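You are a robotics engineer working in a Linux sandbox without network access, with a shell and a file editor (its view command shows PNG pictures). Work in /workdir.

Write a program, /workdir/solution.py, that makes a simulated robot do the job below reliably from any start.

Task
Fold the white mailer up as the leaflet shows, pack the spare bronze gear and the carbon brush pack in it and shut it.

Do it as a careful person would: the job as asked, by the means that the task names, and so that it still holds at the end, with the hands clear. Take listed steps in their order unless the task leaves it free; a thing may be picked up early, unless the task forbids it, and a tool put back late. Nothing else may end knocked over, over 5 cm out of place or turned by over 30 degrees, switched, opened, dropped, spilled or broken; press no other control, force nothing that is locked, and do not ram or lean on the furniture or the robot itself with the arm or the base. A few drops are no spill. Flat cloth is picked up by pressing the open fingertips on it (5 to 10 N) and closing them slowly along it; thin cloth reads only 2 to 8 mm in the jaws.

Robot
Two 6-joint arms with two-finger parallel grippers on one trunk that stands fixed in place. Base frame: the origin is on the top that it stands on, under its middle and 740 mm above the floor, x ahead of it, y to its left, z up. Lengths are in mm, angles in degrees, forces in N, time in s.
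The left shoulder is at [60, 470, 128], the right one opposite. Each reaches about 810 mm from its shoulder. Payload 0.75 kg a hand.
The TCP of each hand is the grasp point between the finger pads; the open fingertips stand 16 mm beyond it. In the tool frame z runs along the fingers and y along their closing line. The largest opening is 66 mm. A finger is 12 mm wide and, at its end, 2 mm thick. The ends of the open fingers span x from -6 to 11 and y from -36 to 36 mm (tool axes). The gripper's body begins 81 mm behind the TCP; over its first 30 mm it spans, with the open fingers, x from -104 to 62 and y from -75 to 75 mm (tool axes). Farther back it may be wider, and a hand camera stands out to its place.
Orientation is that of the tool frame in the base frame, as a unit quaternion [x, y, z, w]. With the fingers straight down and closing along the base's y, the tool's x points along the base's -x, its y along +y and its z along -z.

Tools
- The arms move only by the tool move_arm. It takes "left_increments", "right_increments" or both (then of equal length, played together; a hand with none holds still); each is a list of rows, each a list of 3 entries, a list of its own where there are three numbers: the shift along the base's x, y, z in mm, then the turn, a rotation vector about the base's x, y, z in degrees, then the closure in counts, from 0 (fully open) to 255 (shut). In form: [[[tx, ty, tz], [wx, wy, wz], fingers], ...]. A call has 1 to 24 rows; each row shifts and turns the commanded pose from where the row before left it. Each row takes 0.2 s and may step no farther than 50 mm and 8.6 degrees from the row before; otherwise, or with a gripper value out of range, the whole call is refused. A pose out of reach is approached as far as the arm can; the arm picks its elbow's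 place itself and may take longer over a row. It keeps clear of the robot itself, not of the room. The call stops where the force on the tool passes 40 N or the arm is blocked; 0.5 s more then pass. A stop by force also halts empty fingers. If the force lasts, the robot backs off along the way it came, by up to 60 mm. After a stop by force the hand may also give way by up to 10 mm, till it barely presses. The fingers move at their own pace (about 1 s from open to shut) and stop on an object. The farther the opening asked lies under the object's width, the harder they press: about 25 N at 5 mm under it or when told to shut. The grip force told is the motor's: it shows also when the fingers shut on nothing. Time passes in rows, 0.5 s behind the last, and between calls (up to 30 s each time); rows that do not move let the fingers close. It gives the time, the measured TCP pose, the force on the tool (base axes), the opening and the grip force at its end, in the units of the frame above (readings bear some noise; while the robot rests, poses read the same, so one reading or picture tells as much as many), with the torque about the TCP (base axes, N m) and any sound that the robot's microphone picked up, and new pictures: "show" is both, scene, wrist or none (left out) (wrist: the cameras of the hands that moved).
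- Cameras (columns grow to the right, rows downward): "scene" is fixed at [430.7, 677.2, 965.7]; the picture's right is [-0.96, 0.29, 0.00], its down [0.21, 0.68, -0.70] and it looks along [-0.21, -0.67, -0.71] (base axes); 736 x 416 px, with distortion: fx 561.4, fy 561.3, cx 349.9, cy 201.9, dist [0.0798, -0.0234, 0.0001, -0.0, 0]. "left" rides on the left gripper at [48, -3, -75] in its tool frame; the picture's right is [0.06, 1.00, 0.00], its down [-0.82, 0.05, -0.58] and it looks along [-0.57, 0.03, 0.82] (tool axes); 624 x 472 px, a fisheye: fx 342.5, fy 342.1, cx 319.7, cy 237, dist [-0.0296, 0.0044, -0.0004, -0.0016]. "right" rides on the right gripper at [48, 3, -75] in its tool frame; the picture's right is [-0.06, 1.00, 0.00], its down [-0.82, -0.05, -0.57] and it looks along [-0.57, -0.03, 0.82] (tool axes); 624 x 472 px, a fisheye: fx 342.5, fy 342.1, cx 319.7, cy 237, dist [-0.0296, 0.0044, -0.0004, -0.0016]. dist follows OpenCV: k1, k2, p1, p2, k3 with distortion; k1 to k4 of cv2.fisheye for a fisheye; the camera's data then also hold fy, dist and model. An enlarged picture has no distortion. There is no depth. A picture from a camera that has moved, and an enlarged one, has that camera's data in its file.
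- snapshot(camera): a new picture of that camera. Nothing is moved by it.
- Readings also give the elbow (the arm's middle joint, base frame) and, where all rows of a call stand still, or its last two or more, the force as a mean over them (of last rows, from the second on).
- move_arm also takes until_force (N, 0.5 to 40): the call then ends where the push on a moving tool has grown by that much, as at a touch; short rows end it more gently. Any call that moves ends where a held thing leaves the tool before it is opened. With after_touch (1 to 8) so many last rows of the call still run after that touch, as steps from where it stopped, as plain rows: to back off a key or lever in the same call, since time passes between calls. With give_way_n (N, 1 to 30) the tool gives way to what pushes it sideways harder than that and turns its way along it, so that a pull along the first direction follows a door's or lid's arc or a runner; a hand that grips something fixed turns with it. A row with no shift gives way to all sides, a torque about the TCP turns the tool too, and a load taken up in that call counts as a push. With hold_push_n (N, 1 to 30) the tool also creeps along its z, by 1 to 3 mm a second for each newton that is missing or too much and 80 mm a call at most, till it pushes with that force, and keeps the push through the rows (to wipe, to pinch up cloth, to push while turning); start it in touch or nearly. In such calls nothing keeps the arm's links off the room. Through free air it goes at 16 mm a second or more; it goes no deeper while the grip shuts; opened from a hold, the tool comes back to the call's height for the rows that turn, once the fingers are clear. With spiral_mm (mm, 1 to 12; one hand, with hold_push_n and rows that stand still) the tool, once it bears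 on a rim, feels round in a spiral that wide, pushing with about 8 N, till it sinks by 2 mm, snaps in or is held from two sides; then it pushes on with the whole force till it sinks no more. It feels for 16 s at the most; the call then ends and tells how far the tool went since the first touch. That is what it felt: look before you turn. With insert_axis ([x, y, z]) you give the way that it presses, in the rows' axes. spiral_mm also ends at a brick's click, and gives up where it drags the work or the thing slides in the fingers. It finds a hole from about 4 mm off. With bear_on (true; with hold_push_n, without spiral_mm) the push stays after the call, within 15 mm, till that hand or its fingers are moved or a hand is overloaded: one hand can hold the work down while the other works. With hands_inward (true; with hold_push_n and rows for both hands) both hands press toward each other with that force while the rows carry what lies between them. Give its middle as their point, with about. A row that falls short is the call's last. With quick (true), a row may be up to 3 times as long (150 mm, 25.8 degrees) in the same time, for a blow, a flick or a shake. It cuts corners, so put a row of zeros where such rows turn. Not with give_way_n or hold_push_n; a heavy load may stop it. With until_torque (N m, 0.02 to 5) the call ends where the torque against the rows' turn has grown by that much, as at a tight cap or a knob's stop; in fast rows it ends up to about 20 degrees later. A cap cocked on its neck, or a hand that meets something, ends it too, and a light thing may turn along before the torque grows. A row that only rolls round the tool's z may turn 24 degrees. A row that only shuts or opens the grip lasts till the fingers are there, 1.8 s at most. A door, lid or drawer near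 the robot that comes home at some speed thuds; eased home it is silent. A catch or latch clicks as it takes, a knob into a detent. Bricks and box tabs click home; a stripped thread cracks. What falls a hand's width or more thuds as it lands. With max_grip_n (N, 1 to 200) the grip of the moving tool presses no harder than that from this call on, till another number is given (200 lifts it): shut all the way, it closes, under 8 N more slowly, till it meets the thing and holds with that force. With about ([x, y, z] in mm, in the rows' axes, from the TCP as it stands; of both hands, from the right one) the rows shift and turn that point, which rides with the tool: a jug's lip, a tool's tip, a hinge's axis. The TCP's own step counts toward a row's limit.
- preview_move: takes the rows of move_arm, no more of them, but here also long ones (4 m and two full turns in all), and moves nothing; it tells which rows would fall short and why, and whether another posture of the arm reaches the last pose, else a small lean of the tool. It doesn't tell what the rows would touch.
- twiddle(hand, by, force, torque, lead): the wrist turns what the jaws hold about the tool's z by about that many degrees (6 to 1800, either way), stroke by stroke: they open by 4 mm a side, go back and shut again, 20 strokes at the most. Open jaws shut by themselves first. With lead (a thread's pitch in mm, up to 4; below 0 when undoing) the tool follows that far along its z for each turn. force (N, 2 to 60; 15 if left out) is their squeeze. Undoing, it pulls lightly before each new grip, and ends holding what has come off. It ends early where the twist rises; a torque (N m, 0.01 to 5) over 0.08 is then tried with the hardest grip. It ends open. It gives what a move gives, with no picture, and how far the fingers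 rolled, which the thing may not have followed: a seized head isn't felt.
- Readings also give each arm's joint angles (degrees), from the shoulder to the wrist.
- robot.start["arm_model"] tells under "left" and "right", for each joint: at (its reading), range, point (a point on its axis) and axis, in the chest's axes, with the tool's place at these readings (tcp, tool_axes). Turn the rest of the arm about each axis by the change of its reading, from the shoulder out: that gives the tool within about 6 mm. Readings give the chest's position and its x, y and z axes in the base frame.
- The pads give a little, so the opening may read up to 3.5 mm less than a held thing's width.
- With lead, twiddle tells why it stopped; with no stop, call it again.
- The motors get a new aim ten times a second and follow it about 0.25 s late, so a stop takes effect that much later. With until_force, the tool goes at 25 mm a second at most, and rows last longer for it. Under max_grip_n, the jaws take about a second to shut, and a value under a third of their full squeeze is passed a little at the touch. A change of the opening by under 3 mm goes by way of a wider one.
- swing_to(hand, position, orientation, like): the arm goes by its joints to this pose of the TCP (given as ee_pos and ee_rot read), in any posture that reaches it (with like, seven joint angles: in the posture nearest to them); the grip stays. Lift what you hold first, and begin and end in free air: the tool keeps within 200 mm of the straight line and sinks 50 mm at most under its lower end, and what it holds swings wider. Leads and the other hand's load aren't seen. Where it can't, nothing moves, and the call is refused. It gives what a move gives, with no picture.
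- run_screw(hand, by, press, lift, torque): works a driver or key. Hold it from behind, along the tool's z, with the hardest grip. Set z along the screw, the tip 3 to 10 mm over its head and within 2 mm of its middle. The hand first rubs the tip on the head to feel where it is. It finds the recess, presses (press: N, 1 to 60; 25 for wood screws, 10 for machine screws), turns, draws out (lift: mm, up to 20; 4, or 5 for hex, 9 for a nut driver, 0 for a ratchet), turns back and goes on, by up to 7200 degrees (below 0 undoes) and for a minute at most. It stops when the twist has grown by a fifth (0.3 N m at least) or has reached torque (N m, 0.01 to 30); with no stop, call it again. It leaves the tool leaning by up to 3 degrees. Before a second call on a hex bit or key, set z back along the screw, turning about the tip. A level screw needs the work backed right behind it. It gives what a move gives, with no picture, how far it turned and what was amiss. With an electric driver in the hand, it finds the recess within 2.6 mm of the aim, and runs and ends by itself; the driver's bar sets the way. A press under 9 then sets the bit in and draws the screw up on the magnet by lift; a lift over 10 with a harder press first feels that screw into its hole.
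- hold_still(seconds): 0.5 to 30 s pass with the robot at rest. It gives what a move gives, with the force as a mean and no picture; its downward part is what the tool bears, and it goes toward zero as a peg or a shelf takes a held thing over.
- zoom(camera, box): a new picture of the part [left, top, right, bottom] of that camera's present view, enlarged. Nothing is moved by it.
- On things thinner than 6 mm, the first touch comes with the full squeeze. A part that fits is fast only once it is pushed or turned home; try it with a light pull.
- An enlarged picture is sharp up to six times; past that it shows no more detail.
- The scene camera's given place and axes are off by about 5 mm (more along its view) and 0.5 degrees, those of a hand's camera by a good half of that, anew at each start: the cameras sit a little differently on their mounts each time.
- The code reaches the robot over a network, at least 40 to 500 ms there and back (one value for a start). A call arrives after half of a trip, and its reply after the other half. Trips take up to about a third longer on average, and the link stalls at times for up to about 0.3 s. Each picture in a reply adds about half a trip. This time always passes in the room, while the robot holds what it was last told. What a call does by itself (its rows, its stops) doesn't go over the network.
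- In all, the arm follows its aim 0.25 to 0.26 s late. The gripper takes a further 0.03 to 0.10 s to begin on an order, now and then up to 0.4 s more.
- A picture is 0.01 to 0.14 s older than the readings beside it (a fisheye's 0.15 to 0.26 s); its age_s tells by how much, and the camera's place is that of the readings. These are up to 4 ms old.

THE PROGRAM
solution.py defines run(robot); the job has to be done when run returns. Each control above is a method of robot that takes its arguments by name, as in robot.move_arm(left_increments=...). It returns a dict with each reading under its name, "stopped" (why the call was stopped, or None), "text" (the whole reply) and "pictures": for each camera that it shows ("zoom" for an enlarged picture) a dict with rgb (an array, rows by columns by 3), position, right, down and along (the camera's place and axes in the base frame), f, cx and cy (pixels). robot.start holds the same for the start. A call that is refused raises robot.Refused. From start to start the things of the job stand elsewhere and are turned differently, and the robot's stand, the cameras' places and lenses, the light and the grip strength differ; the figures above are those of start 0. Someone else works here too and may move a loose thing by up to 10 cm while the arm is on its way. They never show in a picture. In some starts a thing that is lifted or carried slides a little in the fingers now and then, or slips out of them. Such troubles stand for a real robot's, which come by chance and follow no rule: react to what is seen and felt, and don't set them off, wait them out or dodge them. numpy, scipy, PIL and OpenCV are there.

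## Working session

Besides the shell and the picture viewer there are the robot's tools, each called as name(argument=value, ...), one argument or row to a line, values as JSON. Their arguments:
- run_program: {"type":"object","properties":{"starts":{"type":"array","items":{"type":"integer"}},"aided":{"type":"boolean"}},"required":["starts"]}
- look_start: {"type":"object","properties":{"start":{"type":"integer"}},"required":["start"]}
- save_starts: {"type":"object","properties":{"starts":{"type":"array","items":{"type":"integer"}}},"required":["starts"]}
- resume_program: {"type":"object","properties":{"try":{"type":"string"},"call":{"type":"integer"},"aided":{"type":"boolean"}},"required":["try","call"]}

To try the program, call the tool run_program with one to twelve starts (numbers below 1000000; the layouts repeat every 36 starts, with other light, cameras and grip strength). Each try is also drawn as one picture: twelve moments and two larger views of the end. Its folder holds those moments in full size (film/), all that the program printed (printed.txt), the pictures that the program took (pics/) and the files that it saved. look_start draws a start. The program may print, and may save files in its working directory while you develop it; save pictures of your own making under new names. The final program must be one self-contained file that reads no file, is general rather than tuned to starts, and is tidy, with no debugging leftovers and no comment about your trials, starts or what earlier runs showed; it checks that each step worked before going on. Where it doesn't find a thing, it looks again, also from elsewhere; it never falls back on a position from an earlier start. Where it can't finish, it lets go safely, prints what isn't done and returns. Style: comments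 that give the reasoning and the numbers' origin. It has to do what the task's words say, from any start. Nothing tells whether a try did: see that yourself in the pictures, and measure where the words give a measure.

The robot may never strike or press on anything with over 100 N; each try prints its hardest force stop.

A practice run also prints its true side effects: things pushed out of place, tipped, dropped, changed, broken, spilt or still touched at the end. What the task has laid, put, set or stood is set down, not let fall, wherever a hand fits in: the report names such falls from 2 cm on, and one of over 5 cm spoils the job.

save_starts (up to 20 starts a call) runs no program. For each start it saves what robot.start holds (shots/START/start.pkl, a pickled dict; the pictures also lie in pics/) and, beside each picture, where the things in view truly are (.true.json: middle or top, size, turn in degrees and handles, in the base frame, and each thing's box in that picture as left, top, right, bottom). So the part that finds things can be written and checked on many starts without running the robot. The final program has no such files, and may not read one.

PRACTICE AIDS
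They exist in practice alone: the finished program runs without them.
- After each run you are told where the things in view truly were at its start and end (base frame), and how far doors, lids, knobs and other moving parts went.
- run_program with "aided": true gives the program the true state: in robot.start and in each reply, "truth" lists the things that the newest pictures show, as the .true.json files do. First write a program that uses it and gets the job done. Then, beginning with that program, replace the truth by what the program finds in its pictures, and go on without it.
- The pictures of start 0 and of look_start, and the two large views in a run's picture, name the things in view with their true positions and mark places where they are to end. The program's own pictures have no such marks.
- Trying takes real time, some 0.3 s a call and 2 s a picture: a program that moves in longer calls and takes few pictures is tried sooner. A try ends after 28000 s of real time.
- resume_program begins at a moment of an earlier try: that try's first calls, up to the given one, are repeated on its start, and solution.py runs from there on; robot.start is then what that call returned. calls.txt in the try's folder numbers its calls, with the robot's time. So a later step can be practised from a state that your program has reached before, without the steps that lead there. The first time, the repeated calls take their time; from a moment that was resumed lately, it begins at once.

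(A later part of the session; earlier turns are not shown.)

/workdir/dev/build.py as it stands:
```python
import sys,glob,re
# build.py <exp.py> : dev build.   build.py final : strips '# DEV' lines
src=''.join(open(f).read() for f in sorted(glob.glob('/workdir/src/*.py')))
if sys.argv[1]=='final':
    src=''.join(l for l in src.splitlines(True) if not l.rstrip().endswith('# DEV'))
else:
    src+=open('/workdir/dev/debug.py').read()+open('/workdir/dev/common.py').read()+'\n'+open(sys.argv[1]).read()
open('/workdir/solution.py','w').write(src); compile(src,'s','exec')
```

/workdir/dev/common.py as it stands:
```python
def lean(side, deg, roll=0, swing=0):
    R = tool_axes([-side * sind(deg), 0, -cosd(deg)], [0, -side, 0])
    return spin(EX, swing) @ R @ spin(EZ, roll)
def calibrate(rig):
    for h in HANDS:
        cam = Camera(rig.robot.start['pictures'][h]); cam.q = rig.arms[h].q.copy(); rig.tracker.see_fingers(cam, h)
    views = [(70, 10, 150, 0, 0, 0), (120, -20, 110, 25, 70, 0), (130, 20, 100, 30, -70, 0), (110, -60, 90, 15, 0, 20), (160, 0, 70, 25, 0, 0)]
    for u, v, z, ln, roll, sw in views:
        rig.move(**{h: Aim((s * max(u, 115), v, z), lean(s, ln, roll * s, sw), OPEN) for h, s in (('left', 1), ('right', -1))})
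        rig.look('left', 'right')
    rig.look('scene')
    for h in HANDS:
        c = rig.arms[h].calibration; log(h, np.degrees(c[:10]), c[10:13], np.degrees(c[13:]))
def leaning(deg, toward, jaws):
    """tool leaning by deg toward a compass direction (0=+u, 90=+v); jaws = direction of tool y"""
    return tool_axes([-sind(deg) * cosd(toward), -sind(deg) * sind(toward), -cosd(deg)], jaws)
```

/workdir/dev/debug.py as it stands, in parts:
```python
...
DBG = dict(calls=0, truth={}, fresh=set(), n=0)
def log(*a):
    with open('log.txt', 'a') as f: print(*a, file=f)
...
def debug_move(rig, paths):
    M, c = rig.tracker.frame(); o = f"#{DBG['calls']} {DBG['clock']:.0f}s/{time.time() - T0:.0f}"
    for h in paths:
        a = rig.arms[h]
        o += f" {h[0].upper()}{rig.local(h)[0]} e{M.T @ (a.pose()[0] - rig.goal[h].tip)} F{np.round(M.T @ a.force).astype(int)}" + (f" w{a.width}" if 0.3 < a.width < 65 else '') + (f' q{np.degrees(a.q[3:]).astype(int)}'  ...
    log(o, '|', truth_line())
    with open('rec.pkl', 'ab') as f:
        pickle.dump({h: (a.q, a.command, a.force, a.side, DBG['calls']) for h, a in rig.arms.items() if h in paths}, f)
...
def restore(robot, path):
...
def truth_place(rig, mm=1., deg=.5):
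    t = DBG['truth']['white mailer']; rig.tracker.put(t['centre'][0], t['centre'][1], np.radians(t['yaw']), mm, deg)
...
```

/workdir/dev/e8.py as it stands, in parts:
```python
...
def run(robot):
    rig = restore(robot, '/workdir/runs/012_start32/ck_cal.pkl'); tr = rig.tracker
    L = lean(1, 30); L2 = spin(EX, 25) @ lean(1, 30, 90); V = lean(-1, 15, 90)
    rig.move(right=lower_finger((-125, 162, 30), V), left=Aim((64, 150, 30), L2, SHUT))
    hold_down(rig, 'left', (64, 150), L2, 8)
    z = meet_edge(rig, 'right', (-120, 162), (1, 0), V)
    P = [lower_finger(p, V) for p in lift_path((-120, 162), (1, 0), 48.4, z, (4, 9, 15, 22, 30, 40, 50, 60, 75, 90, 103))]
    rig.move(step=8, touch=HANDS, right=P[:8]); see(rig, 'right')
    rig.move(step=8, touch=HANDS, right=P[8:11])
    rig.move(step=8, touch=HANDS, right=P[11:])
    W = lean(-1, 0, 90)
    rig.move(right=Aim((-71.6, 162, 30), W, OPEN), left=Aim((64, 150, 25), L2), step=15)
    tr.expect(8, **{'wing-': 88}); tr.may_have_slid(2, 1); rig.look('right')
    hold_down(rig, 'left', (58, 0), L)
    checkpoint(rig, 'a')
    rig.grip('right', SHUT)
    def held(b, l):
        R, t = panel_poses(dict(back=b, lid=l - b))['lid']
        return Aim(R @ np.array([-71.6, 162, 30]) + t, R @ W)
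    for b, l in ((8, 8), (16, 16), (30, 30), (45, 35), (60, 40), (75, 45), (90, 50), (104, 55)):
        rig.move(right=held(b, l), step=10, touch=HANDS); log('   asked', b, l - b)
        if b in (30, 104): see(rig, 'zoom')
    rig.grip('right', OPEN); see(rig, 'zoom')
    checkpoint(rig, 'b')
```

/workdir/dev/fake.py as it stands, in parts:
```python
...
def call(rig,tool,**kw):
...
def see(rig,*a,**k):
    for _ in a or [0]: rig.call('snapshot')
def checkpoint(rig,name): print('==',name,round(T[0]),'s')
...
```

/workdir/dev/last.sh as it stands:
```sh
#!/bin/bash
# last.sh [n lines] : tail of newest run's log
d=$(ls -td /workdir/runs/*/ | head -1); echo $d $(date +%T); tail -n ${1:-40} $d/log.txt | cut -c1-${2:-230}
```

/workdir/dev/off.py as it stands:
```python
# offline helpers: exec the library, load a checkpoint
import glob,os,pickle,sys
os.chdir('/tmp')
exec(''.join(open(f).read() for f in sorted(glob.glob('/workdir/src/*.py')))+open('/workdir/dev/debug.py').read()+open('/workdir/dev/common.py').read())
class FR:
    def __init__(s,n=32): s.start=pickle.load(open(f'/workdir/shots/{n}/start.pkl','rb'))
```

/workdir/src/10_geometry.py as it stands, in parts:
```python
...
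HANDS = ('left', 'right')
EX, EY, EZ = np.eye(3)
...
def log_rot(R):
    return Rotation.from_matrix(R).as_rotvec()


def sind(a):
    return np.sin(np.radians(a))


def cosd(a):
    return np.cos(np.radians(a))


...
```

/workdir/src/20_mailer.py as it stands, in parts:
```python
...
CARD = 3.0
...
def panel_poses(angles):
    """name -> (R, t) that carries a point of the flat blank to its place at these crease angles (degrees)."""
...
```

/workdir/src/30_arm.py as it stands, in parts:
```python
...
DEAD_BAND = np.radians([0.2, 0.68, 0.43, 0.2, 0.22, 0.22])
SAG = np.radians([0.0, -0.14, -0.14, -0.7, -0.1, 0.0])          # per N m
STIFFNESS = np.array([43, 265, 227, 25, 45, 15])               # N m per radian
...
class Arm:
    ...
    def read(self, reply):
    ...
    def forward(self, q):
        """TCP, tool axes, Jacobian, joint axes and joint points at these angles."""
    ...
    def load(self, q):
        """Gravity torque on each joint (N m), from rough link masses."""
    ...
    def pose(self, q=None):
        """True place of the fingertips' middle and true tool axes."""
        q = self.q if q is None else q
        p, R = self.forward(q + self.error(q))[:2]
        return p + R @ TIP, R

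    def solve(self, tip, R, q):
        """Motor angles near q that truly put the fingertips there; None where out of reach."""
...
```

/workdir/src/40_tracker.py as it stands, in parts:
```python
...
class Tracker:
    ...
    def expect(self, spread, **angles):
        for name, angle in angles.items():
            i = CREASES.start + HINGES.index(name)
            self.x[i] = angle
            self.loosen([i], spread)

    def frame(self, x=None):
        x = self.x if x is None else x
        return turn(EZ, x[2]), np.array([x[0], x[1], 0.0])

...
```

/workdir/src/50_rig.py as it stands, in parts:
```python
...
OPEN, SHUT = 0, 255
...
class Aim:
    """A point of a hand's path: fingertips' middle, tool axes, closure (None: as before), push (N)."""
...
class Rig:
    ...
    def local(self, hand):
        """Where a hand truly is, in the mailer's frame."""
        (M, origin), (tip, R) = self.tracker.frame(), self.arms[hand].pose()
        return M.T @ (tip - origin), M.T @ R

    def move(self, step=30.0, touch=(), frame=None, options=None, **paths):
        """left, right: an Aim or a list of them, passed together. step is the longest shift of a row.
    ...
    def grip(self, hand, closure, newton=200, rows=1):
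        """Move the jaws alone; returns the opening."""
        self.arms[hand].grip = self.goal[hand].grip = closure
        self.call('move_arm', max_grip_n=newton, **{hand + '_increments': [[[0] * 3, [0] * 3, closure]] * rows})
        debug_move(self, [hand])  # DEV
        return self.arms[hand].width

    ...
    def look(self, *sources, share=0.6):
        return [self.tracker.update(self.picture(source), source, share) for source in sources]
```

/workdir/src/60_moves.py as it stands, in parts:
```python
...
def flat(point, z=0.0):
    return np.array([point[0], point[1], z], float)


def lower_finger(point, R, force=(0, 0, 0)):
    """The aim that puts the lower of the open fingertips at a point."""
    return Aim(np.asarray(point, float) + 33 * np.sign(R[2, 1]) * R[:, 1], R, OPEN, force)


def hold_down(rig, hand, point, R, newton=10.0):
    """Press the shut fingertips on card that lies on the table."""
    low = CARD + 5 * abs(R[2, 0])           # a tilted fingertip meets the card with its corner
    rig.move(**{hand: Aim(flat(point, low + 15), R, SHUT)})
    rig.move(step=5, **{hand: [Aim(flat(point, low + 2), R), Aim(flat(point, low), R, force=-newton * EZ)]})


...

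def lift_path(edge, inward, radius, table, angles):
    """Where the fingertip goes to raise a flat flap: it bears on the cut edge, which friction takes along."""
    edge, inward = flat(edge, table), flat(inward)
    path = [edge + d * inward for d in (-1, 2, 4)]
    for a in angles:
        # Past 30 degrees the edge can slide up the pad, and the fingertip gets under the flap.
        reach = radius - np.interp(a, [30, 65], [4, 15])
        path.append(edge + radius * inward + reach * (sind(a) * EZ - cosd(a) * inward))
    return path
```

View /tmp/a.png

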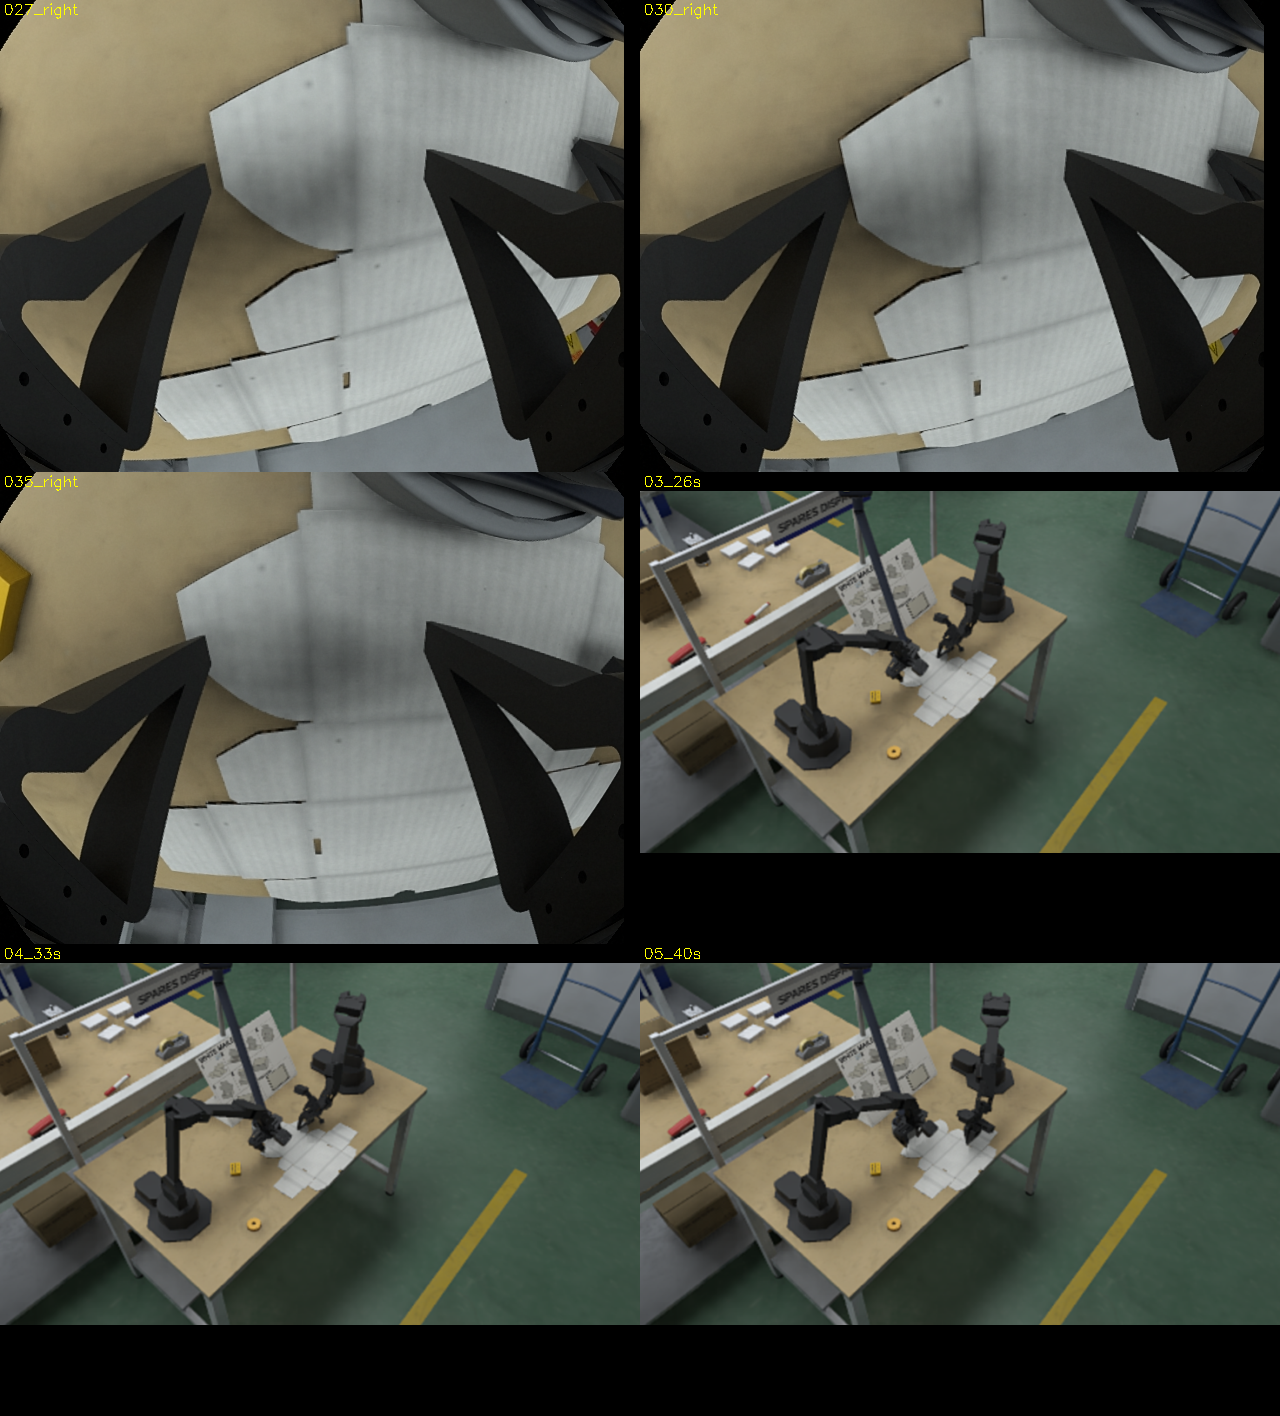

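```bash
cd /workdir
cat > /tmp/t.py <<'E'
exec(open('/workdir/dev/off.py').read())
rig=restore(FR(),'/workdir/runs/012_start32/ck_cal.pkl'); a=rig.arms['right']; M,o=rig.tracker.frame()
recs=[]
f=open('/workdir/runs/018_start32/rec.pkl','rb')
while True:
    try: recs.append(pickle.load(f))
    except EOFError: break
for r in recs:
    if 'right' in r and r['right'][4] in (20,22,23,26):
        q,cmd,F,side,n=r['right']; qc=q.copy()
        for i in range(30):
            p,R,J=a.forward(qc)[:3]; qc=qc+np.linalg.solve(J,np.r_[cmd[0]-p,log_rot(cmd[1]@R.T)])
        d=qc-q-SAG*a.load(q)-DEAD_BAND*side
        print(n,'q',np.degrees(q),'cmd-q-sag-db',np.round(np.degrees(d),2).tolist(),side)
        if n==23:
            tip,R=a.pose(q); c=tip-33*np.sign(R[2,1])*R[:,1]; p,R,J=a.forward(q)[:3]
            Jc=J[:3]+np.cross(J[3:].T,c-p).T; C=M.T@Jc@np.diag(1e-3/STIFFNESS)@Jc.T@M; print(np.round(C,2).tolist())
            for ang in (0,22,40,60):
                r_=np.array([cosd(ang),0,-sind(ang)]); print(ang,np.round(C@r_,2).tolist(),np.round(np.degrees(Jc.T@M@r_*1e-3/STIFFNESS),3).tolist())
E
python3 /tmp/t.py
```

```text
20 q [ 84.    9.3 118.5   2.2  38.4  78.3] cmd-q-sag-db [-0.07, -0.03, -0.04, 0.05, 0.04, -0.11] [ 1.  1.  1.  1. -1. -1.]
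22 q [ 84.6  11.  119.2   2.6  36.   78.2] cmd-q-sag-db [-0.09, 0.21, 0.15, 0.13, -0.48, -0.14] [ 1.   1.   1.   1.  -1.  -0.6]
23 q [ 84.7  10.6 115.3   2.2  41.8  79. ] cmd-q-sag-db [0.19, -0.17, -0.53, -0.11, -0.94, 0.05] [ 1. -1. -1. -1.  1.  1.]
[[1.82, 0.31, 0.69], [0.31, 4.38, -0.08], [0.69, -0.08, 0.83]]
0 [1.82, 0.31, 0.69] [0.064, -0.024, -0.098, 0.058, -0.274, 0.009]
22 [1.43, 0.32, 0.32] [0.059, 0.009, -0.067, 0.051, -0.245, 0.008]
40 [0.95, 0.29, -0.01] [0.049, 0.034, -0.033, 0.04, -0.195, 0.006]
60 [0.31, 0.22, -0.38] [0.032, 0.058, 0.008, 0.022, -0.118, 0.003]
26 q [ 85.8  15.8 103.2   1.3  45.8  80.6] cmd-q-sag-db [0.05, 0.87, -0.1, 0.1, 0.55, 0.14] [ 1.  1. -1. -1.  1.  1.]
```

```bash
cd /workdir; python3 - <<'E'
s=open('src/60_moves.py').read()
s=s[:s.index('def lift_path')]+'''def crack_path(edge, inward, radius, table, R):
    """Raise a flat flap to about 45 degrees: the fingertip bears on its cut edge, which friction takes along."""
    edge, inward = flat(edge, table), flat(inward)
    path = [lower_finger(edge - inward, R), lower_finger(edge + inward, R, 3 * inward)]
    for a in (4, 9, 15, 22, 30, 39, 48):
        spoke = sind(a) * EZ - cosd(a) * inward
        path.append(lower_finger(edge + radius * inward + (radius - 1) * spoke, R, -3 * spoke))
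    return path + [lower_finger(edge + radius * inward + (radius + 7) * spoke, R)]


def raise_path(edge, inward, radius, R, angles):
    """Get the fingertip under a flap that stands at about 30 degrees, and sweep it on."""
    crease = flat(edge, CARD / 2) + radius * flat(inward)
    def at(a, reach):
        return lower_finger(crease + reach * (sind(a) * EZ - cosd(a) * flat(inward)), R)
    return [at(25, radius + 8), at(8, radius + 2), at(12, radius - 8)] + [
        at(a, radius - np.interp(a, [12, 50], [8, 15])) for a in angles]
'''
open('src/60_moves.py','w').write(s)
s=open('dev/e8.py').read()
a=s.index("    P = ["); b=s.index("    W = lean")
s=s[:a]+'''    P = crack_path((-120, 162), (1, 0), 48.4, z, V)
    rig.move(step=8, touch=HANDS, right=P[:6]); rig.move(step=8, touch=HANDS, right=P[6:-1])
    Q = raise_path((-120, 162), (1, 0), 48.4, V, (25, 40, 55, 70, 85, 102))
    rig.move(step=12, touch=HANDS, right=P[-1:] + Q[:3])
    rig.move(step=10, touch=HANDS, right=Q[3:5]); rig.move(step=12, touch=HANDS, right=Q[5:])
'''+s[b:]
s=s.replace('V = lean(-1, 15, 90)','V = lean(-1, 28, 90)').replace("    rig.grip('right', SHUT)","    if DBG['truth']['white mailer left lid wing']['now'] < 60: return\n    rig.grip('right', SHUT)")
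open('dev/e8.py','w').write(s)
E
python3 - <<'E'
import json
t=json.load(open('/workdir/shots/9/pics/000_scene.true.json'))
t=t if isinstance(t,list) else t.get('things',t)
print([x['name'] for x in t])
E
python3 dev/build.py dev/e8.py; python3 dev/fake.py 32
```

```text
['white mailer', 'spare bronze gear', 'white mailer inside', 'carbon brush pack', 'white mailer front wall', 'white mailer right front ear', 'white mailer right outer wall', 'white mailer left front ear', 'white mailer right wall top', 'white mailer back wall', 'white mailer left outer wall', 'white mailer right back ear', 'white mailer right inner wall', 'white mailer left wall top', 'white mailer left back ear', 'white mailer left inner wall']
== a 27 s
time 27
```

```bash
cd /workdir; sed -i "s/DBG\['truth'\]\['white mailer left lid wing'\]\['now'\]/DBG['truth'].get('white mailer left lid wing', {'now': 90})['now']/" dev/e8.py; python3 dev/build.py dev/e8.py; python3 dev/fake.py 32
```

```text
== a 27 s
time 27
```

resume_program(
  try="012_start32",
  call=16,
  aided=true,
)

```text
start 32: the program ran to its end; ended at 43 s after 15 calls; force stops 0; side effects: spares box is still touched; picture: runs/019_start32/film.png
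truly, at the start (base frame, mm): white mailer middle [247.0, 25.0, 2.0], turned 93.0 degrees; spare bronze gear middle [277.0, -340.0, 8.0], turned -72.0 degrees; white mailer inside top [243.0, 25.0, 3.0], turned 93.0 degrees; carbon brush pack middle [60.0, -215.0, 9.0], turned 138.0 degrees; white mailer front wall middle [325.0, 29.0, 2.0], turned to 0.0 degrees (shut 90.0, open 0.0); white mailer left front ear middle [329.0, -72.0, 2.0], turned to -0.0 degrees (shut 90.0, open 0.0); white mailer left outer wall middle [253.0, -87.0, 2.0], turned to -0.0 degrees (shut 90.0, open 0.0); white mailer left wall top middle [254.0, -119.0, 2.0], turned to -0.0 degrees (shut 90.0, open 0.0); white mailer back wall middle [169.0, 22.0, 2.0], turned to -0.0 degrees (shut 90.0, open 0.0); white mailer left back ear middle [176.0, -79.0, 2.0], turned to 0.0 degrees (shut 90.0, open 0.0); white mailer left inner wall middle [256.0, -151.0, 2.0], turned to -0.0 degrees (shut 90.0, open 0.0); white mailer right front ear middle [319.0, 130.0, 2.0], turned to -0.0 degrees (shut 90.0, open 0.0); white mailer right outer wall middle [242.0, 138.0, 2.0], turned to -0.0 degrees (shut 90.0, open 0.0); white mailer right back ear middle [166.0, 123.0, 2.0], turned to 0.0 degrees (shut 90.0, open 0.0); white mailer right wall top middle [240.0, 170.0, 2.0], turned to -0.0 degrees (shut 90.0, open 0.0); white mailer lid middle [93.0, 18.0, 2.0], turned to -0.0 degrees (shut 90.0, open 0.0)
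truly, at the end (base frame, mm): white mailer middle [247.0, 26.0, 2.0], turned 92.0 degrees; spare bronze gear middle [277.0, -340.0, 8.0], turned -72.0 degrees; white mailer inside top [243.0, 26.0, 3.0], turned 92.0 degrees; carbon brush pack middle [60.0, -215.0, 9.0], turned 138.0 degrees; white mailer right outer wall middle [242.0, 139.0, 2.0], turned to 0.0 degrees (shut 90.0, open 0.0); white mailer left lid wing middle [96.0, -73.0, 2.0], turned to 0.1 degrees (shut 90.0, open 0.0); white mailer right wall top middle [241.0, 171.0, 2.0], turned to -0.0 degrees (shut 90.0, open 0.0); white mailer right back ear middle [166.0, 124.0, 2.0], turned to 0.2 degrees (shut 90.0, open 0.0); white mailer lid middle [92.0, 20.0, 2.0], turned to 0.0 degrees (shut 90.0, open 0.0); white mailer right front ear middle [319.0, 131.0, 2.0], turned to 0.0 degrees (shut 90.0, open 0.0); white mailer back wall middle [169.0, 23.0, 2.0], turned to 0.0 degrees (shut 90.0, open 0.0); white mailer left back ear middle [174.0, -78.0, 2.0], turned to -0.0 degrees (shut 90.0, open 0.0); white mailer front wall middle [324.0, 30.0, 2.0], turned to 0.0 degrees (shut 90.0, open 0.0); white mailer tuck flap middle [20.0, 17.0, 2.0], turned to 0.1 degrees (shut 90.0, open 0.0); white mailer right inner wall middle [239.0, 203.0, 2.0], turned to -0.0 degrees (shut 90.0, open 0.0); white mailer right lid wing middle [89.0, 113.0, 2.0], turned to 0.3 degrees (shut 90.0, open 0.0)
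truly, parts that move: white mailer front wall turns from 90 (shut) to 0 (open) degrees: 0 at the start, 0 to 0 on the way, 0 at the end; white mailer left front ear turns from 90 (shut) to 0 (open) degrees: -0 at the start, -0 to -0 on the way, -0 at the end; white mailer left outer wall turns from 90 (shut) to 0 (open) degrees: -0 at the start, -0 to -0 on the way, 0 at the end; white mailer left wall top turns from 90 (shut) to 0 (open) degrees: -0 at the start, -0 to -0 on the way, -0 at the end; white mailer back wall turns from 90 (shut) to 0 (open) degrees: -0 at the start, -0 to -0 on the way, 0 at the end; white mailer left back ear turns from 90 (shut) to 0 (open) degrees: 0 at the start, 0 to 0 on the way, -0 at the end; white mailer left inner wall turns from 90 (shut) to 0 (open) degrees: -0 at the start, -0 to -0 on the way, -0 at the end; white mailer right front ear turns from 90 (shut) to 0 (open) degrees: -0 at the start, -0 to -0 on the way, 0 at the end
```

```bash
cd /workdir; dev/last.sh 45
```

```text
/workdir/runs/019_start32/ 10:25:57
#17 24s/5 R[-98.5 162.4  42.1] e[-2.7  0.4 -3.4] F[-7  2  2] L[ 63.9 151.8  28.6] e[-0.1  1.8 -1.4] F[7 3 2] | M(247,25,2) y93 t0
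#18 25s/6 L[ 64.7 149.5  19.5] e[ 0.7 -0.5 -0.6] F[-1 -1  4] | M(247,25,2) y93 t0
#19 26s/8 L[ 65.5 150.4   3.7] e[ 1.5  0.4 -1.4] F[ 7  1 16] | M(247,25,2) y93 t0
#20 27s/10 R[-95.1 162.4  29.2] e[-0.2  0.4 -0.3] F[1 1 5] | M(247,25,2) y93 t0
#21 match right 223/240 ok (248.7,27.3) y92.7 sd[1.3 1.6]  | M(247,25,2) y93 t0
#22 29s/15 R[-94.6 162.5  16.6] e[0.3 0.5 2.1] F[-5  0 17] | M(247,25,2) y93 t0
#23 31s/19 R[-83.7 163.1  36.6] e[2.7 1.1 2.2] F[ 2 -1 -7] | M(247,25,2) y93 t0
#24 32s/21 R[-72.9 163.2  51.4] e[ 1.3  1.2 -0.4] F[-9  1  0] | M(247,25,2) y93 t0
#25 34s/24 R[-81.  162.6  26.2] e[1.  0.6 0.8] F[-9  0  1] | M(247,25,2) y93 t0
#26 35s/26 R[-68.2 162.1  39.9] e[1.3 0.1 0.3] F[-9  1  0] | M(247,25,2) y93 t0
#27 36s/28 R[-35.2 162.2  49.9] e[0.4 0.2 0.2] F[-10   1   0] | M(247,25,2) y93 t0
#28 38s/30 R[-70.9 162.4  31.8] e[0.7 0.4 1.8] F[-11   1   0] L[ 62.7 150.6  26.8] e[-1.3  0.6  1.8] F[-1 -1 -8] | M(247,26,2) y92 t0
#29 match right 201/202 ok (247.1,27.8) y92.4 sd[1.4 1.5] w-=88~8 | M(247,26,2) y92 t0
#30 42s/36 L[58.1 -0.3 18.9] e[ 0.1 -0.3 -1.6] F[9 5 2] | M(247,26,2) y92 t0
#31 43s/39 L[58.1  1.7  4.8] e[ 0.1  1.7 -0.7] F[-1  0 14] | M(247,26,2) y92 t0
== checkpoint a call 31
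```

```bash
cd /workdir
python3 - <<'E'
s=open('src/60_moves.py').read()
a=s.index("    path = [lower_finger(edge - inward"); b=s.index("    return path + [")
s=s[:a]+'''    path = [lower_finger(edge + d * inward, R) for d in (-1, 2, 4)]
    for a in (4, 9, 15, 22, 30, 38, 46, 54):
        spoke = sind(a) * EZ - cosd(a) * inward
        path.append(lower_finger(edge + radius * inward + (radius - 4 + a / 30) * spoke, R))
'''+s[b:]
open('src/60_moves.py','w').write(s)
s=open('dev/e8.py').read()
s=s.replace('V = lean(-1, 28, 90)','V = lean(-1, 15, 90); V2 = lean(-1, 28, 90)').replace("48.4, V, (25","48.4, V2, (25").replace('P[:6]','P[:8]').replace('P[6:-1]','P[8:-1]')
open('dev/e8.py','w').write(s)
E
python3 dev/build.py dev/e8.py; python3 dev/fake.py 32
```

```text
== a 28 s
time 28
```

resume_program(
  try="012_start32",
  call=16,
  aided=true,
)

```text
start 32: the program ran to its end; ended at 44 s after 15 calls; force stops 0; side effects: spares box is still touched; picture: runs/020_start32/film.png
truly, at the start (base frame, mm): white mailer middle [247.0, 25.0, 2.0], turned 93.0 degrees; spare bronze gear middle [277.0, -340.0, 8.0], turned -72.0 degrees; white mailer inside top [243.0, 25.0, 3.0], turned 93.0 degrees; carbon brush pack middle [60.0, -215.0, 9.0], turned 138.0 degrees; white mailer front wall middle [325.0, 29.0, 2.0], turned to 0.0 degrees (shut 90.0, open 0.0); white mailer left front ear middle [329.0, -72.0, 2.0], turned to -0.0 degrees (shut 90.0, open 0.0); white mailer left outer wall middle [253.0, -87.0, 2.0], turned to -0.0 degrees (shut 90.0, open 0.0); white mailer left wall top middle [254.0, -119.0, 2.0], turned to -0.0 degrees (shut 90.0, open 0.0); white mailer back wall middle [169.0, 22.0, 2.0], turned to -0.0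 degrees (shut 90.0, open 0.0); white mailer left back ear middle [176.0, -79.0, 2.0], turned to 0.0 degrees (shut 90.0, open 0.0); white mailer left inner wall middle [256.0, -151.0, 2.0], turned to -0.0 degrees (shut 90.0, open 0.0); white mailer right front ear middle [319.0, 130.0, 2.0], turned to -0.0 degrees (shut 90.0, open 0.0); white mailer right outer wall middle [242.0, 138.0, 2.0], turned to -0.0 degrees (shut 90.0, open 0.0); white mailer right back ear middle [166.0, 123.0, 2.0], turned to 0.0 degrees (shut 90.0, open 0.0); white mailer right wall top middle [240.0, 170.0, 2.0], turned to -0.0 degrees (shut 90.0, open 0.0); white mailer lid middle [93.0, 18.0, 2.0], turned to -0.0 degrees (shut 90.0, open 0.0)
truly, at the end (base frame, mm): white mailer middle [247.0, 27.0, 2.0], turned 92.0 degrees; spare bronze gear middle [277.0, -340.0, 8.0], turned -72.0 degrees; white mailer inside top [243.0, 27.0, 3.0], turned 92.0 degrees; carbon brush pack middle [60.0, -215.0, 9.0], turned 138.0 degrees; white mailer left lid wing middle [96.0, -72.0, 4.0], turned to 5.3 degrees (shut 90.0, open 0.0); white mailer right outer wall middle [242.0, 140.0, 2.0], turned to 0.0 degrees (shut 90.0, open 0.0); white mailer right wall top middle [241.0, 172.0, 2.0], turned to -0.0 degrees (shut 90.0, open 0.0); white mailer right back ear middle [166.0, 125.0, 2.0], turned to 0.2 degrees (shut 90.0, open 0.0); white mailer lid middle [92.0, 21.0, 2.0], turned to 0.0 degrees (shut 90.0, open 0.0); white mailer right front ear middle [319.0, 131.0, 2.0], turned to 0.0 degrees (shut 90.0, open 0.0); white mailer left back ear middle [175.0, -77.0, 2.0], turned to 0.0 degrees (shut 90.0, open 0.0); white mailer back wall middle [169.0, 24.0, 2.0], turned to 0.0 degrees (shut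 90.0, open 0.0); white mailer front wall middle [324.0, 30.0, 2.0], turned to 0.0 degrees (shut 90.0, open 0.0); white mailer tuck flap middle [20.0, 17.0, 2.0], turned to 0.1 degrees (shut 90.0, open 0.0); white mailer right inner wall middle [239.0, 203.0, 2.0], turned to -0.0 degrees (shut 90.0, open 0.0); white mailer right lid wing middle [88.0, 113.0, 2.0], turned to 0.2 degrees (shut 90.0, open 0.0)
truly, parts that move: white mailer front wall turns from 90 (shut) to 0 (open) degrees: 0 at the start, 0 to 0 on the way, 0 at the end; white mailer left front ear turns from 90 (shut) to 0 (open) degrees: -0 at the start, -0 to -0 on the way, -0 at the end; white mailer left outer wall turns from 90 (shut) to 0 (open) degrees: -0 at the start, -0 to -0 on the way, -0 at the end; white mailer left wall top turns from 90 (shut) to 0 (open) degrees: -0 at the start, -0 to -0 on the way, -0 at the end; white mailer back wall turns from 90 (shut) to 0 (open) degrees: -0 at the start, -0 to -0 on the way, 0 at the end; white mailer left back ear turns from 90 (shut) to 0 (open) degrees: 0 at the start, 0 to 0 on the way, 0 at the end; white mailer left inner wall turns from 90 (shut) to 0 (open) degrees: -0 at the start, -0 to -0 on the way, -0 at the end; white mailer right front ear turns from 90 (shut) to 0 (open) degrees: -0 at the start, -0 to -0 on the way, 0 at the end
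```

```bash
cd /workdir; dev/last.sh 45 | tail -n +6
```

```text
#21 match right 225/243 ok (247.9,27.2) y92.8 sd[1.3 1.5]  | M(247,25,2) y93 t0
#22 29s/15 R[-92.4 162.3   9.5] e[-0.3  0.3  1.9] F[-1  0 15] | M(247,25,2) y93 t0
#23 31s/19 R[-85.4 162.   28.8] e[-6.4 -0.  -3.4] F[-6  0 -7] | M(247,25,2) y93 t0 w-=24
#24 33s/21 R[-66.4 161.7  46.9] e[ 0.5 -0.3  0.1] F[-10   1   0] | M(247,25,2) y93 t0 w-=6
#25 35s/25 R[-82.  162.2  25. ] e[-0.   0.2 -0.4] F[-9  1  1] | M(247,25,2) y93 t0 w-=5
#26 36s/27 R[-69.1 162.5  38.8] e[ 0.3  0.5 -0.9] F[-8  0  0] | M(247,25,2) y93 t0 w-=5
#27 37s/29 R[-35.9 162.1  48.6] e[-0.4  0.1 -1.1] F[-10   0   0] | M(247,25,2) y93 t0 w-=5
#28 39s/31 R[-71.9 162.4  30.8] e[-0.3  0.4  0.8] F[-10   1   0] L[ 62.7 151.1  26.7] e[-1.3  1.1  1.7] F[ 0  1 -8] | M(247,27,2) y92 t0 w-=5
#29 match right 202/204 ok (247.6,27.6) y92.3 sd[1.4 1.5] w-=88~8 | M(247,27,2) y92 t0 w-=5
#30 42s/37 L[57.4 -0.6 19.7] e[-0.6 -0.6 -0.8] F[8 5 1] | M(247,27,2) y92 t0 w-=5
#31 44s/39 L[59.2  0.8  5.1] e[ 1.2  0.8 -0.4] F[-1  0 18] | M(247,27,2) y92 t0 w-=5
== checkpoint a call 31
```

```bash
cd /workdir; python3 - <<'E'
s=open('dev/e8.py').read()
a=s.index("    P = crack_path"); b=s.index("    W = lean")
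s=s[:a]+'''    def polar(R):
        t, Rr = rig.local('right'); p = t - 33 * np.sign(Rr[2, 1]) * Rr[:, 1] - [-71.6, 0, 1.5]
        log(f'      tip r {np.hypot(p[0], p[2]):.1f} a {np.degrees(np.arctan2(p[2], -p[0])):.1f}')
    def at(a, r, R): return lower_finger((-71.6 - r * cosd(a), 162, z + r * sind(a)), R)
    rig.move(step=8, touch=HANDS, right=[at(0, r, V) for r in (49.4, 46.4, 44.4)]); polar(V)
    for a in (6, 14, 22, 28, 34, 40): rig.move(step=8, touch=HANDS, right=at(a, 45, V)); polar(V)
    rig.move(step=12, right=[at(40, 58, V), at(12, 58, V2)])
    rig.move(step=5, touch=HANDS, right=[at(3, 55, V2), at(.5, 54, V2)]); polar(V)
    for a, r in ((1, 48), (2, 44), (8, 44), (16, 44), (24, 44), (32, 43), (40, 42), (50, 39), (65, 35), (85, 33), (102, 33)):
        rig.move(step=8, touch=HANDS, right=at(a, r, V2)); polar(V)
'''+s[b:]
open('dev/e8.py','w').write(s)
E
python3 dev/build.py dev/e8.py; python3 dev/fake.py 32
```

```text
== a 42 s
time 42
```

resume_program(
  try="012_start32",
  call=16,
  aided=true,
)

```text
start 32: the program ran to its end; ended at 55 s after 30 calls; force stops 1, the hardest at 40 N; side effects: spares box is still touched; picture: runs/021_start32/film.png
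truly, at the start (base frame, mm): white mailer middle [247.0, 25.0, 2.0], turned 93.0 degrees; spare bronze gear middle [277.0, -340.0, 8.0], turned -72.0 degrees; white mailer inside top [243.0, 25.0, 3.0], turned 93.0 degrees; carbon brush pack middle [60.0, -215.0, 9.0], turned 138.0 degrees; white mailer front wall middle [325.0, 29.0, 2.0], turned to 0.0 degrees (shut 90.0, open 0.0); white mailer left front ear middle [329.0, -72.0, 2.0], turned to -0.0 degrees (shut 90.0, open 0.0); white mailer left outer wall middle [253.0, -87.0, 2.0], turned to -0.0 degrees (shut 90.0, open 0.0); white mailer left wall top middle [254.0, -119.0, 2.0], turned to -0.0 degrees (shut 90.0, open 0.0); white mailer back wall middle [169.0, 22.0, 2.0], turned to -0.0 degrees (shut 90.0, open 0.0); white mailer left back ear middle [176.0, -79.0, 2.0], turned to 0.0 degrees (shut 90.0, open 0.0); white mailer left inner wall middle [256.0, -151.0, 2.0], turned to -0.0 degrees (shut 90.0, open 0.0); white mailer right front ear middle [319.0, 130.0, 2.0], turned to -0.0 degrees (shut 90.0, open 0.0); white mailer right outer wall middle [242.0, 138.0, 2.0], turned to -0.0 degrees (shut 90.0, open 0.0); white mailer right back ear middle [166.0, 123.0, 2.0], turned to 0.0 degrees (shut 90.0, open 0.0); white mailer right wall top middle [240.0, 170.0, 2.0], turned to -0.0 degrees (shut 90.0, open 0.0); white mailer lid middle [93.0, 18.0, 2.0], turned to -0.0 degrees (shut 90.0, open 0.0)
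truly, at the end (base frame, mm): white mailer middle [248.0, 40.0, 2.0], turned 88.0 degrees; spare bronze gear middle [277.0, -340.0, 8.0], turned -72.0 degrees; white mailer inside top [244.0, 40.0, 3.0], turned 88.0 degrees; carbon brush pack middle [60.0, -215.0, 9.0], turned 138.0 degrees; white mailer left lid wing middle [91.0, -40.0, 17.0], turned to 47.5 degrees (shut 90.0, open 0.0); white mailer right outer wall middle [253.0, 153.0, 2.0], turned to 0.6 degrees (shut 90.0, open 0.0); white mailer right back ear middle [176.0, 144.0, 2.0], turned to 1.3 degrees (shut 90.0, open 0.0); white mailer right wall top middle [254.0, 185.0, 2.0], turned to 0.2 degrees (shut 90.0, open 0.0); white mailer left back ear middle [168.0, -58.0, 2.0], turned to 0.0 degrees (shut 90.0, open 0.0); white mailer right front ear middle [329.0, 138.0, 2.0], turned to 1.3 degrees (shut 90.0, open 0.0); white mailer back wall middle [170.0, 43.0, 2.0], turned to 0.0 degrees (shut 90.0, open 0.0); white mailer front wall middle [326.0, 37.0, 2.0], turned to 0.0 degrees (shut 90.0, open 0.0); white mailer lid middle [94.0, 46.0, 2.0], turned to 0.0 degrees (shut 90.0, open 0.0); white mailer right inner wall middle [255.0, 216.0, 3.0], turned to 0.1 degrees (shut 90.0, open 0.0); white mailer tuck flap middle [21.0, 49.0, 2.0], turned to 0.1 degrees (shut 90.0, open 0.0); white mailer right lid wing middle [98.0, 139.0, 2.0], turned to 1.3 degrees (shut 90.0, open 0.0)
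truly, parts that move: white mailer front wall turns from 90 (shut) to 0 (open) degrees: 0 at the start, 0 to 0 on the way, 0 at the end; white mailer left front ear turns from 90 (shut) to 0 (open) degrees: -0 at the start, -0 to -0 on the way, -0 at the end; white mailer left outer wall turns from 90 (shut) to 0 (open) degrees: -0 at the start, -0.3 to -0 on the way, -0 at the end; white mailer left wall top turns from 90 (shut) to 0 (open) degrees: -0 at the start, -0 to -0 on the way, 0 at the end; white mailer back wall turns from 90 (shut) to 0 (open) degrees: -0 at the start, -0.1 to -0 on the way, 0 at the end; white mailer left back ear turns from 90 (shut) to 0 (open) degrees: 0 at the start, 0 to 0 on the way, 0 at the end; white mailer left inner wall turns from 90 (shut) to 0 (open) degrees: -0 at the start, -0 to -0 on the way, 0 at the end; white mailer right front ear turns from 90 (shut) to 0 (open) degrees: -0 at the start, -0 to 1.3 on the way, 1.3 at the end
```

```bash
cd /workdir; dev/last.sh 85 | tail -n +7 | sed 's/M(247,25,2) y93 t0//' | awk '/^      tip/{printf "%s", $0; next}{printf "\n%s", $0}'
```

```text
#22 29s/16 R[-91.9 161.6   9.3] e[ 0.2 -0.4  1.8] F[-2  0 16] | 
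#23 30s/18 R[-89.2 161.4   8.8] e[-5.1 -0.6 -0.5] F[-19   2  10] |       tip r 49.6 a -0.8
#24 31s/19 R[-89.  161.5   9.9] e[-4.5 -0.5 -4.2] F[ 0  0 -6] |  w-=2      tip r 49.5 a 0.6
#25 32s/21 R[-88.9 161.5  14.1] e[-5.5 -0.5 -6.1] F[-5  0 -9] |  w-=6      tip r 49.5 a 5.5
#26 33s/23 R[-87.6 161.7  20.2] e[-6.1 -0.3 -6. ] F[-7  0 -9] |  w-=14      tip r 49.3 a 12.9
#27 34s/24 R[-86.1 161.6  25.2] e[-6.6 -0.4 -5.2] F[-7  0 -8] |  w-=20      tip r 49.2 a 18.9
#28 34s/26 R[-83.9 161.6  30.3] e[-6.9 -0.4 -4.2] F[-11   1  -5] |  w-=26      tip r 49.2 a 25.4
#29 35s/27 R[-82.3 161.5  33.5] e[-8.1 -0.5 -4.7] F[-11  -1  -2] |  w-=31      tip r 49.2 a 29.6
#30 36s/29 R[-98.5 160.9  28.9] e[ 0.7 -1.1  0.5] F[ 9 -2 -4] |  w-=10
#31 38s/31 R[-98.2 163.8  16.6] e[-1.7  1.8 -0.2] F[-8  1 11] |  w-=10      tip r 55.8 a -0.3
   ! stopped in row 1 (right hand): the force on the tool passed its limit at 40 N (the readings are from after the stop); the commanded pose is now the measured one
#32 39s/33 R[-96.3 163.6  16.3] e[0. 0. 0.] F[5 0 0] |  w-=10      tip r 54.0 a -0.4
#33 40s/35 R[-84.6 161.5  21.9] e[ 1.9 -0.5  4.1] F[-10   1   1] | M(247,26,2) y93 t0 w-=17      tip r 42.2 a 6.4
#34 41s/37 R[-83.4 161.1  27.5] e[ 2.6 -0.9  5.1] F[ 2 -1 -7] | M(247,25,4) y93 t1 o+=1 be+=1 w+=1 w-=20      tip r 42.2 a 14.2
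#35 42s/39 R[-82.3 160.8  33. ] e[ 2.4 -1.2  4.6] F[ 1 -1 -9] | M(247,26,6) y93 t2 o+=2 be+=2 w+=2 w-=22      tip r 42.7 a 21.6
#36 43s/40 R[-80.5 160.9  38. ] e[ 2.2 -1.1  3.8] F[ 0 -1 -9] | M(247,26,7) y93 t3 o+=3 be+=3 w+=3 w-=26      tip r 43.3 a 28.7
#37 43s/41 R[-78.  160.8  42.4] e[ 1.  -1.2  3.3] F[  0   0 -10] | M(247,26,7) y93 t3 o+=3 be+=3 w+=3 w-=31      tip r 43.5 a 35.5
#38 44s/43 R[-73.  160.7  47.8] e[ 1.6 -1.3  4.6] F[-10   1  -1] | M(247,26,7) y93 t4 o+=3 be+=4 w+=3 w-=39      tip r 43.2 a 45.1
#39 45s/45 R[-66.6 160.4  48.9] e[ 0.9 -1.6  2.7] F[-12   1  -1] | M(247,26,7) y93 t3 o+=3 be+=3 w+=3 w-=47      tip r 39.6 a 52.8
#40 46s/46 R[-56.4 161.4  50.4] e[ 0.8 -0.6  2.4] F[-13   1  -1] | M(247,25,5) y92 t2 o+=2 be+=2 w+=2 w-=64      tip r 35.9 a 67.3
#41 47s/48 R[-44.2 161.8  51.7] e[ 1.1 -0.2  2.6] F[-11   1   0] | M(247,25,4) y92 t2 o+=2 be+=2 w+=2 w-=85      tip r 34.7 a 87.2
#42 48s/50 R[-33.4 161.4  52.8] e[ 2.2 -0.6  4.2] F[-11   2   1] | M(248,36,2) y89 t1 be+=1 w+=1 w-=76      tip r 36.7 a 104.4
#43 50s/52 R[-67.3 160.3  36.2] e[ 4.3 -1.7  6.2] F[-11   0   0] L[ 60.6 148.6  30.1] e[-3.4 -1.4  5.1] F[ 0  0 -8] | M(248,40,2) y88 t0 be+=1 w+=1 w-=48
#44 match right 138/194 ok (248.0,35.0) y88.8 sd[1.5 1.8] w-=88~8 | M(248,40,2) y88 t0 be+=1 w+=1 w-=48
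#45 53s/58 L[56.8 -0.1 22.1] e[-1.2 -0.1  1.6] F[5 5 1] | M(248,40,2) y88 t0 fe+=1 be+=1 w+=1 w-=48
#46 55s/60 L[59.7  0.5  4.8] e[ 1.7  0.5 -0.7] F[ 1  1 15] | M(248,40,2) y88 t0 fe+=1 be+=1 w+=1 w-=48
== checkpoint a call 46
```

```bash
cd /workdir
cat > dev/e9.py <<'E'
@guarded
def run(robot):
    rig = restore(robot, '/workdir/runs/021_start32/ck_a.pkl'); tr = rig.tracker
    L = lean(1, 30); V2 = lean(-1, 28, 90)
    truth_place(rig, 3, 1); tr.expect(4, **{'wing-': 48})
    rig.move(left=Aim((58, 0, 25), L), right=lower_finger((-125, 162, 70), V2)); rig.look('right')
    hold_down(rig, 'left', (45, 25), L, 12)
    def at(a, r, R=V2): return lower_finger((-71.6 - r * cosd(a), 162, 1.5 + r * sind(a)), R)
    rig.move(right=[at(20, 58), at(25, 36)], step=15)
    for top, wait in ((90, 0), (90, 8), (110, 0), (130, 0), (155, 0)):
        rig.move(right=[at(a, 34) for a in np.linspace(45, top - 3, 5)], step=12, touch=HANDS)
        if wait: rig.call('hold_still', seconds=wait)
        rig.move(right=[at(a, 34) for a in np.linspace(top - 3, 40, 4)[1:]], step=20, touch=HANDS)
    rig.call('hold_still', seconds=5); debug_move(rig, [])
    W = lean(-1, 0, 90)
    rig.move(right=[at(60, 60), Aim((-71.6, 162, 60), W, OPEN), Aim((-71.6, 162, 30), W, OPEN)], step=15)
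    rig.move(left=Aim((45, 25, 25), L)); hold_down(rig, 'left', (58, 0), L, 12)
    checkpoint(rig, 'a')
    rig.grip('right', SHUT)
    def held(b, l):
        R, t = panel_poses(dict(back=b, lid=l - b))['lid']
        return Aim(R @ np.array([-71.6, 162, 30]) + t, R @ W)
    for b, l in ((8, 8), (16, 16), (30, 30), (45, 35), (60, 40), (75, 45), (90, 50), (104, 55)):
        rig.move(right=held(b, l), step=10, touch=HANDS); log('   asked', b, l - b)
        if b in (30, 104): see(rig, 'zoom')
    rig.grip('right', OPEN); see(rig, 'zoom')
    checkpoint(rig, 'b')
E
python3 dev/build.py dev/e9.py; python3 dev/fake.py 32; tail -3 runs/021_start32/calls.txt
```

```text
#52  r cam-mast 8
#53  r cam-mast 15
#54  r cam-mast 8
#56  r cam-mast 15
#57  r cam-mast 2
#58  r cam-mast 9
#59  r cam-mast -0
#60  r cam-mast 4
#61  r cam-mast -0
#62  r cam-mast 0
#64  r cam-mast 1
#65  r cam-mast 1
#66  r cam-mast 1
#67  r cam-mast 1
== a 36 s
#69  r cam-mast 9
== b 51 s
time 51
44 49.7 s snapshot
45 53.2 s move_arm
46 55.0 s move_arm
```

```bash
cd /workdir; sed -i 's/162/152/g' dev/e9.py; python3 dev/build.py dev/e9.py; python3 dev/fake.py 32 | tail -4
```

```text
#75  hands 19
#76  hands 18
== b 50 s
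time 50
```

resume_program(
  try="021_start32",
  call=46,
  aided=true,
)

```text
start 32: the program ran to its end; ended at 115 s after 35 calls; force stops 3, the hardest at 40 N; side effects: none; picture: runs/022_start32/film.png
truly, at the start (base frame, mm): white mailer middle [247.0, 25.0, 2.0], turned 93.0 degrees; spare bronze gear middle [277.0, -340.0, 8.0], turned -72.0 degrees; white mailer inside top [243.0, 25.0, 3.0], turned 93.0 degrees; carbon brush pack middle [60.0, -215.0, 9.0], turned 138.0 degrees; white mailer front wall middle [325.0, 29.0, 2.0], turned to 0.0 degrees (shut 90.0, open 0.0); white mailer left front ear middle [329.0, -72.0, 2.0], turned to -0.0 degrees (shut 90.0, open 0.0); white mailer left outer wall middle [253.0, -87.0, 2.0], turned to -0.0 degrees (shut 90.0, open 0.0); white mailer left wall top middle [254.0, -119.0, 2.0], turned to -0.0 degrees (shut 90.0, open 0.0); white mailer back wall middle [169.0, 22.0, 2.0], turned to -0.0 degrees (shut 90.0, open 0.0); white mailer left back ear middle [176.0, -79.0, 2.0], turned to 0.0 degrees (shut 90.0, open 0.0); white mailer left inner wall middle [256.0, -151.0, 2.0], turned to -0.0 degrees (shut 90.0, open 0.0); white mailer right front ear middle [319.0, 130.0, 2.0], turned to -0.0 degrees (shut 90.0, open 0.0); white mailer right outer wall middle [242.0, 138.0, 2.0], turned to -0.0 degrees (shut 90.0, open 0.0); white mailer right back ear middle [166.0, 123.0, 2.0], turned to 0.0 degrees (shut 90.0, open 0.0); white mailer right wall top middle [240.0, 170.0, 2.0], turned to -0.0 degrees (shut 90.0, open 0.0); white mailer lid middle [93.0, 18.0, 2.0], turned to -0.0 degrees (shut 90.0, open 0.0)
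truly, at the end (base frame, mm): white mailer middle [313.0, 39.0, 3.0], turned 96.0 degrees; spare bronze gear middle [277.0, -340.0, 8.0], turned -72.0 degrees; white mailer inside top [309.0, 39.0, 5.0], turned 96.0 degrees; carbon brush pack middle [60.0, -215.0, 9.0], turned 138.0 degrees; white mailer right back ear middle [227.0, 132.0, 9.0], turned to 1.3 degrees (shut 90.0, open 0.0); white mailer right outer wall middle [302.0, 151.0, 7.0], turned to 6.3 degrees (shut 90.0, open 0.0); white mailer back wall middle [236.0, 32.0, 8.0], turned to 3.1 degrees (shut 90.0, open 0.0); white mailer right wall top middle [299.0, 183.0, 10.0], turned to 0.5 degrees (shut 90.0, open 0.0); white mailer left lid wing middle [168.0, -53.0, 31.0], turned to 75.0 degrees (shut 90.0, open 0.0); white mailer right lid wing middle [151.0, 117.0, 12.0], turned to 1.0 degrees (shut 90.0, open 0.0); white mailer right inner wall middle [296.0, 214.0, 14.0], turned to 0.2 degrees (shut 90.0, open 0.0); white mailer lid middle [160.0, 24.0, 11.0], turned to -5.3 degrees (shut 90.0, open 0.0); white mailer right front ear middle [379.0, 148.0, 3.0], turned to 5.3 degrees (shut 90.0, open 0.0); white mailer left back ear middle [247.0, -69.0, 7.0], turned to -0.0 degrees (shut 90.0, open 0.0); white mailer front wall middle [390.0, 47.0, 0.0], turned to 0.7 degrees (shut 90.0, open 0.0); white mailer tuck flap middle [88.0, 17.0, 6.0], turned to -10.6 degrees (shut 90.0, open 0.0)
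truly, parts that move: white mailer front wall turns from 90 (shut) to 0 (open) degrees: 0 at the start, 0 to 4.5 on the way, 0.7 at the end; white mailer left front ear turns from 90 (shut) to 0 (open) degrees: -0 at the start, -0 to -0 on the way, -0 at the end; white mailer left outer wall turns from 90 (shut) to 0 (open) degrees: -0 at the start, -0.4 to -0 on the way, -0.4 at the end; white mailer left wall top turns from 90 (shut) to 0 (open) degrees: -0 at the start, -0 to -0 on the way, 0 at the end; white mailer back wall turns from 90 (shut) to 0 (open) degrees: -0 at the start, -0.1 to 12.9 on the way, 3.1 at the end; white mailer left back ear turns from 90 (shut) to 0 (open) degrees: 0 at the start, 0 to 0 on the way, -0 at the end; white mailer left inner wall turns from 90 (shut) to 0 (open) degrees: -0 at the start, -0 to -0 on the way, 0 at the end; white mailer right front ear turns from 90 (shut) to 0 (open) degrees: -0 at the start, -0 to 21.3 on the way, 5.3 at the end
```

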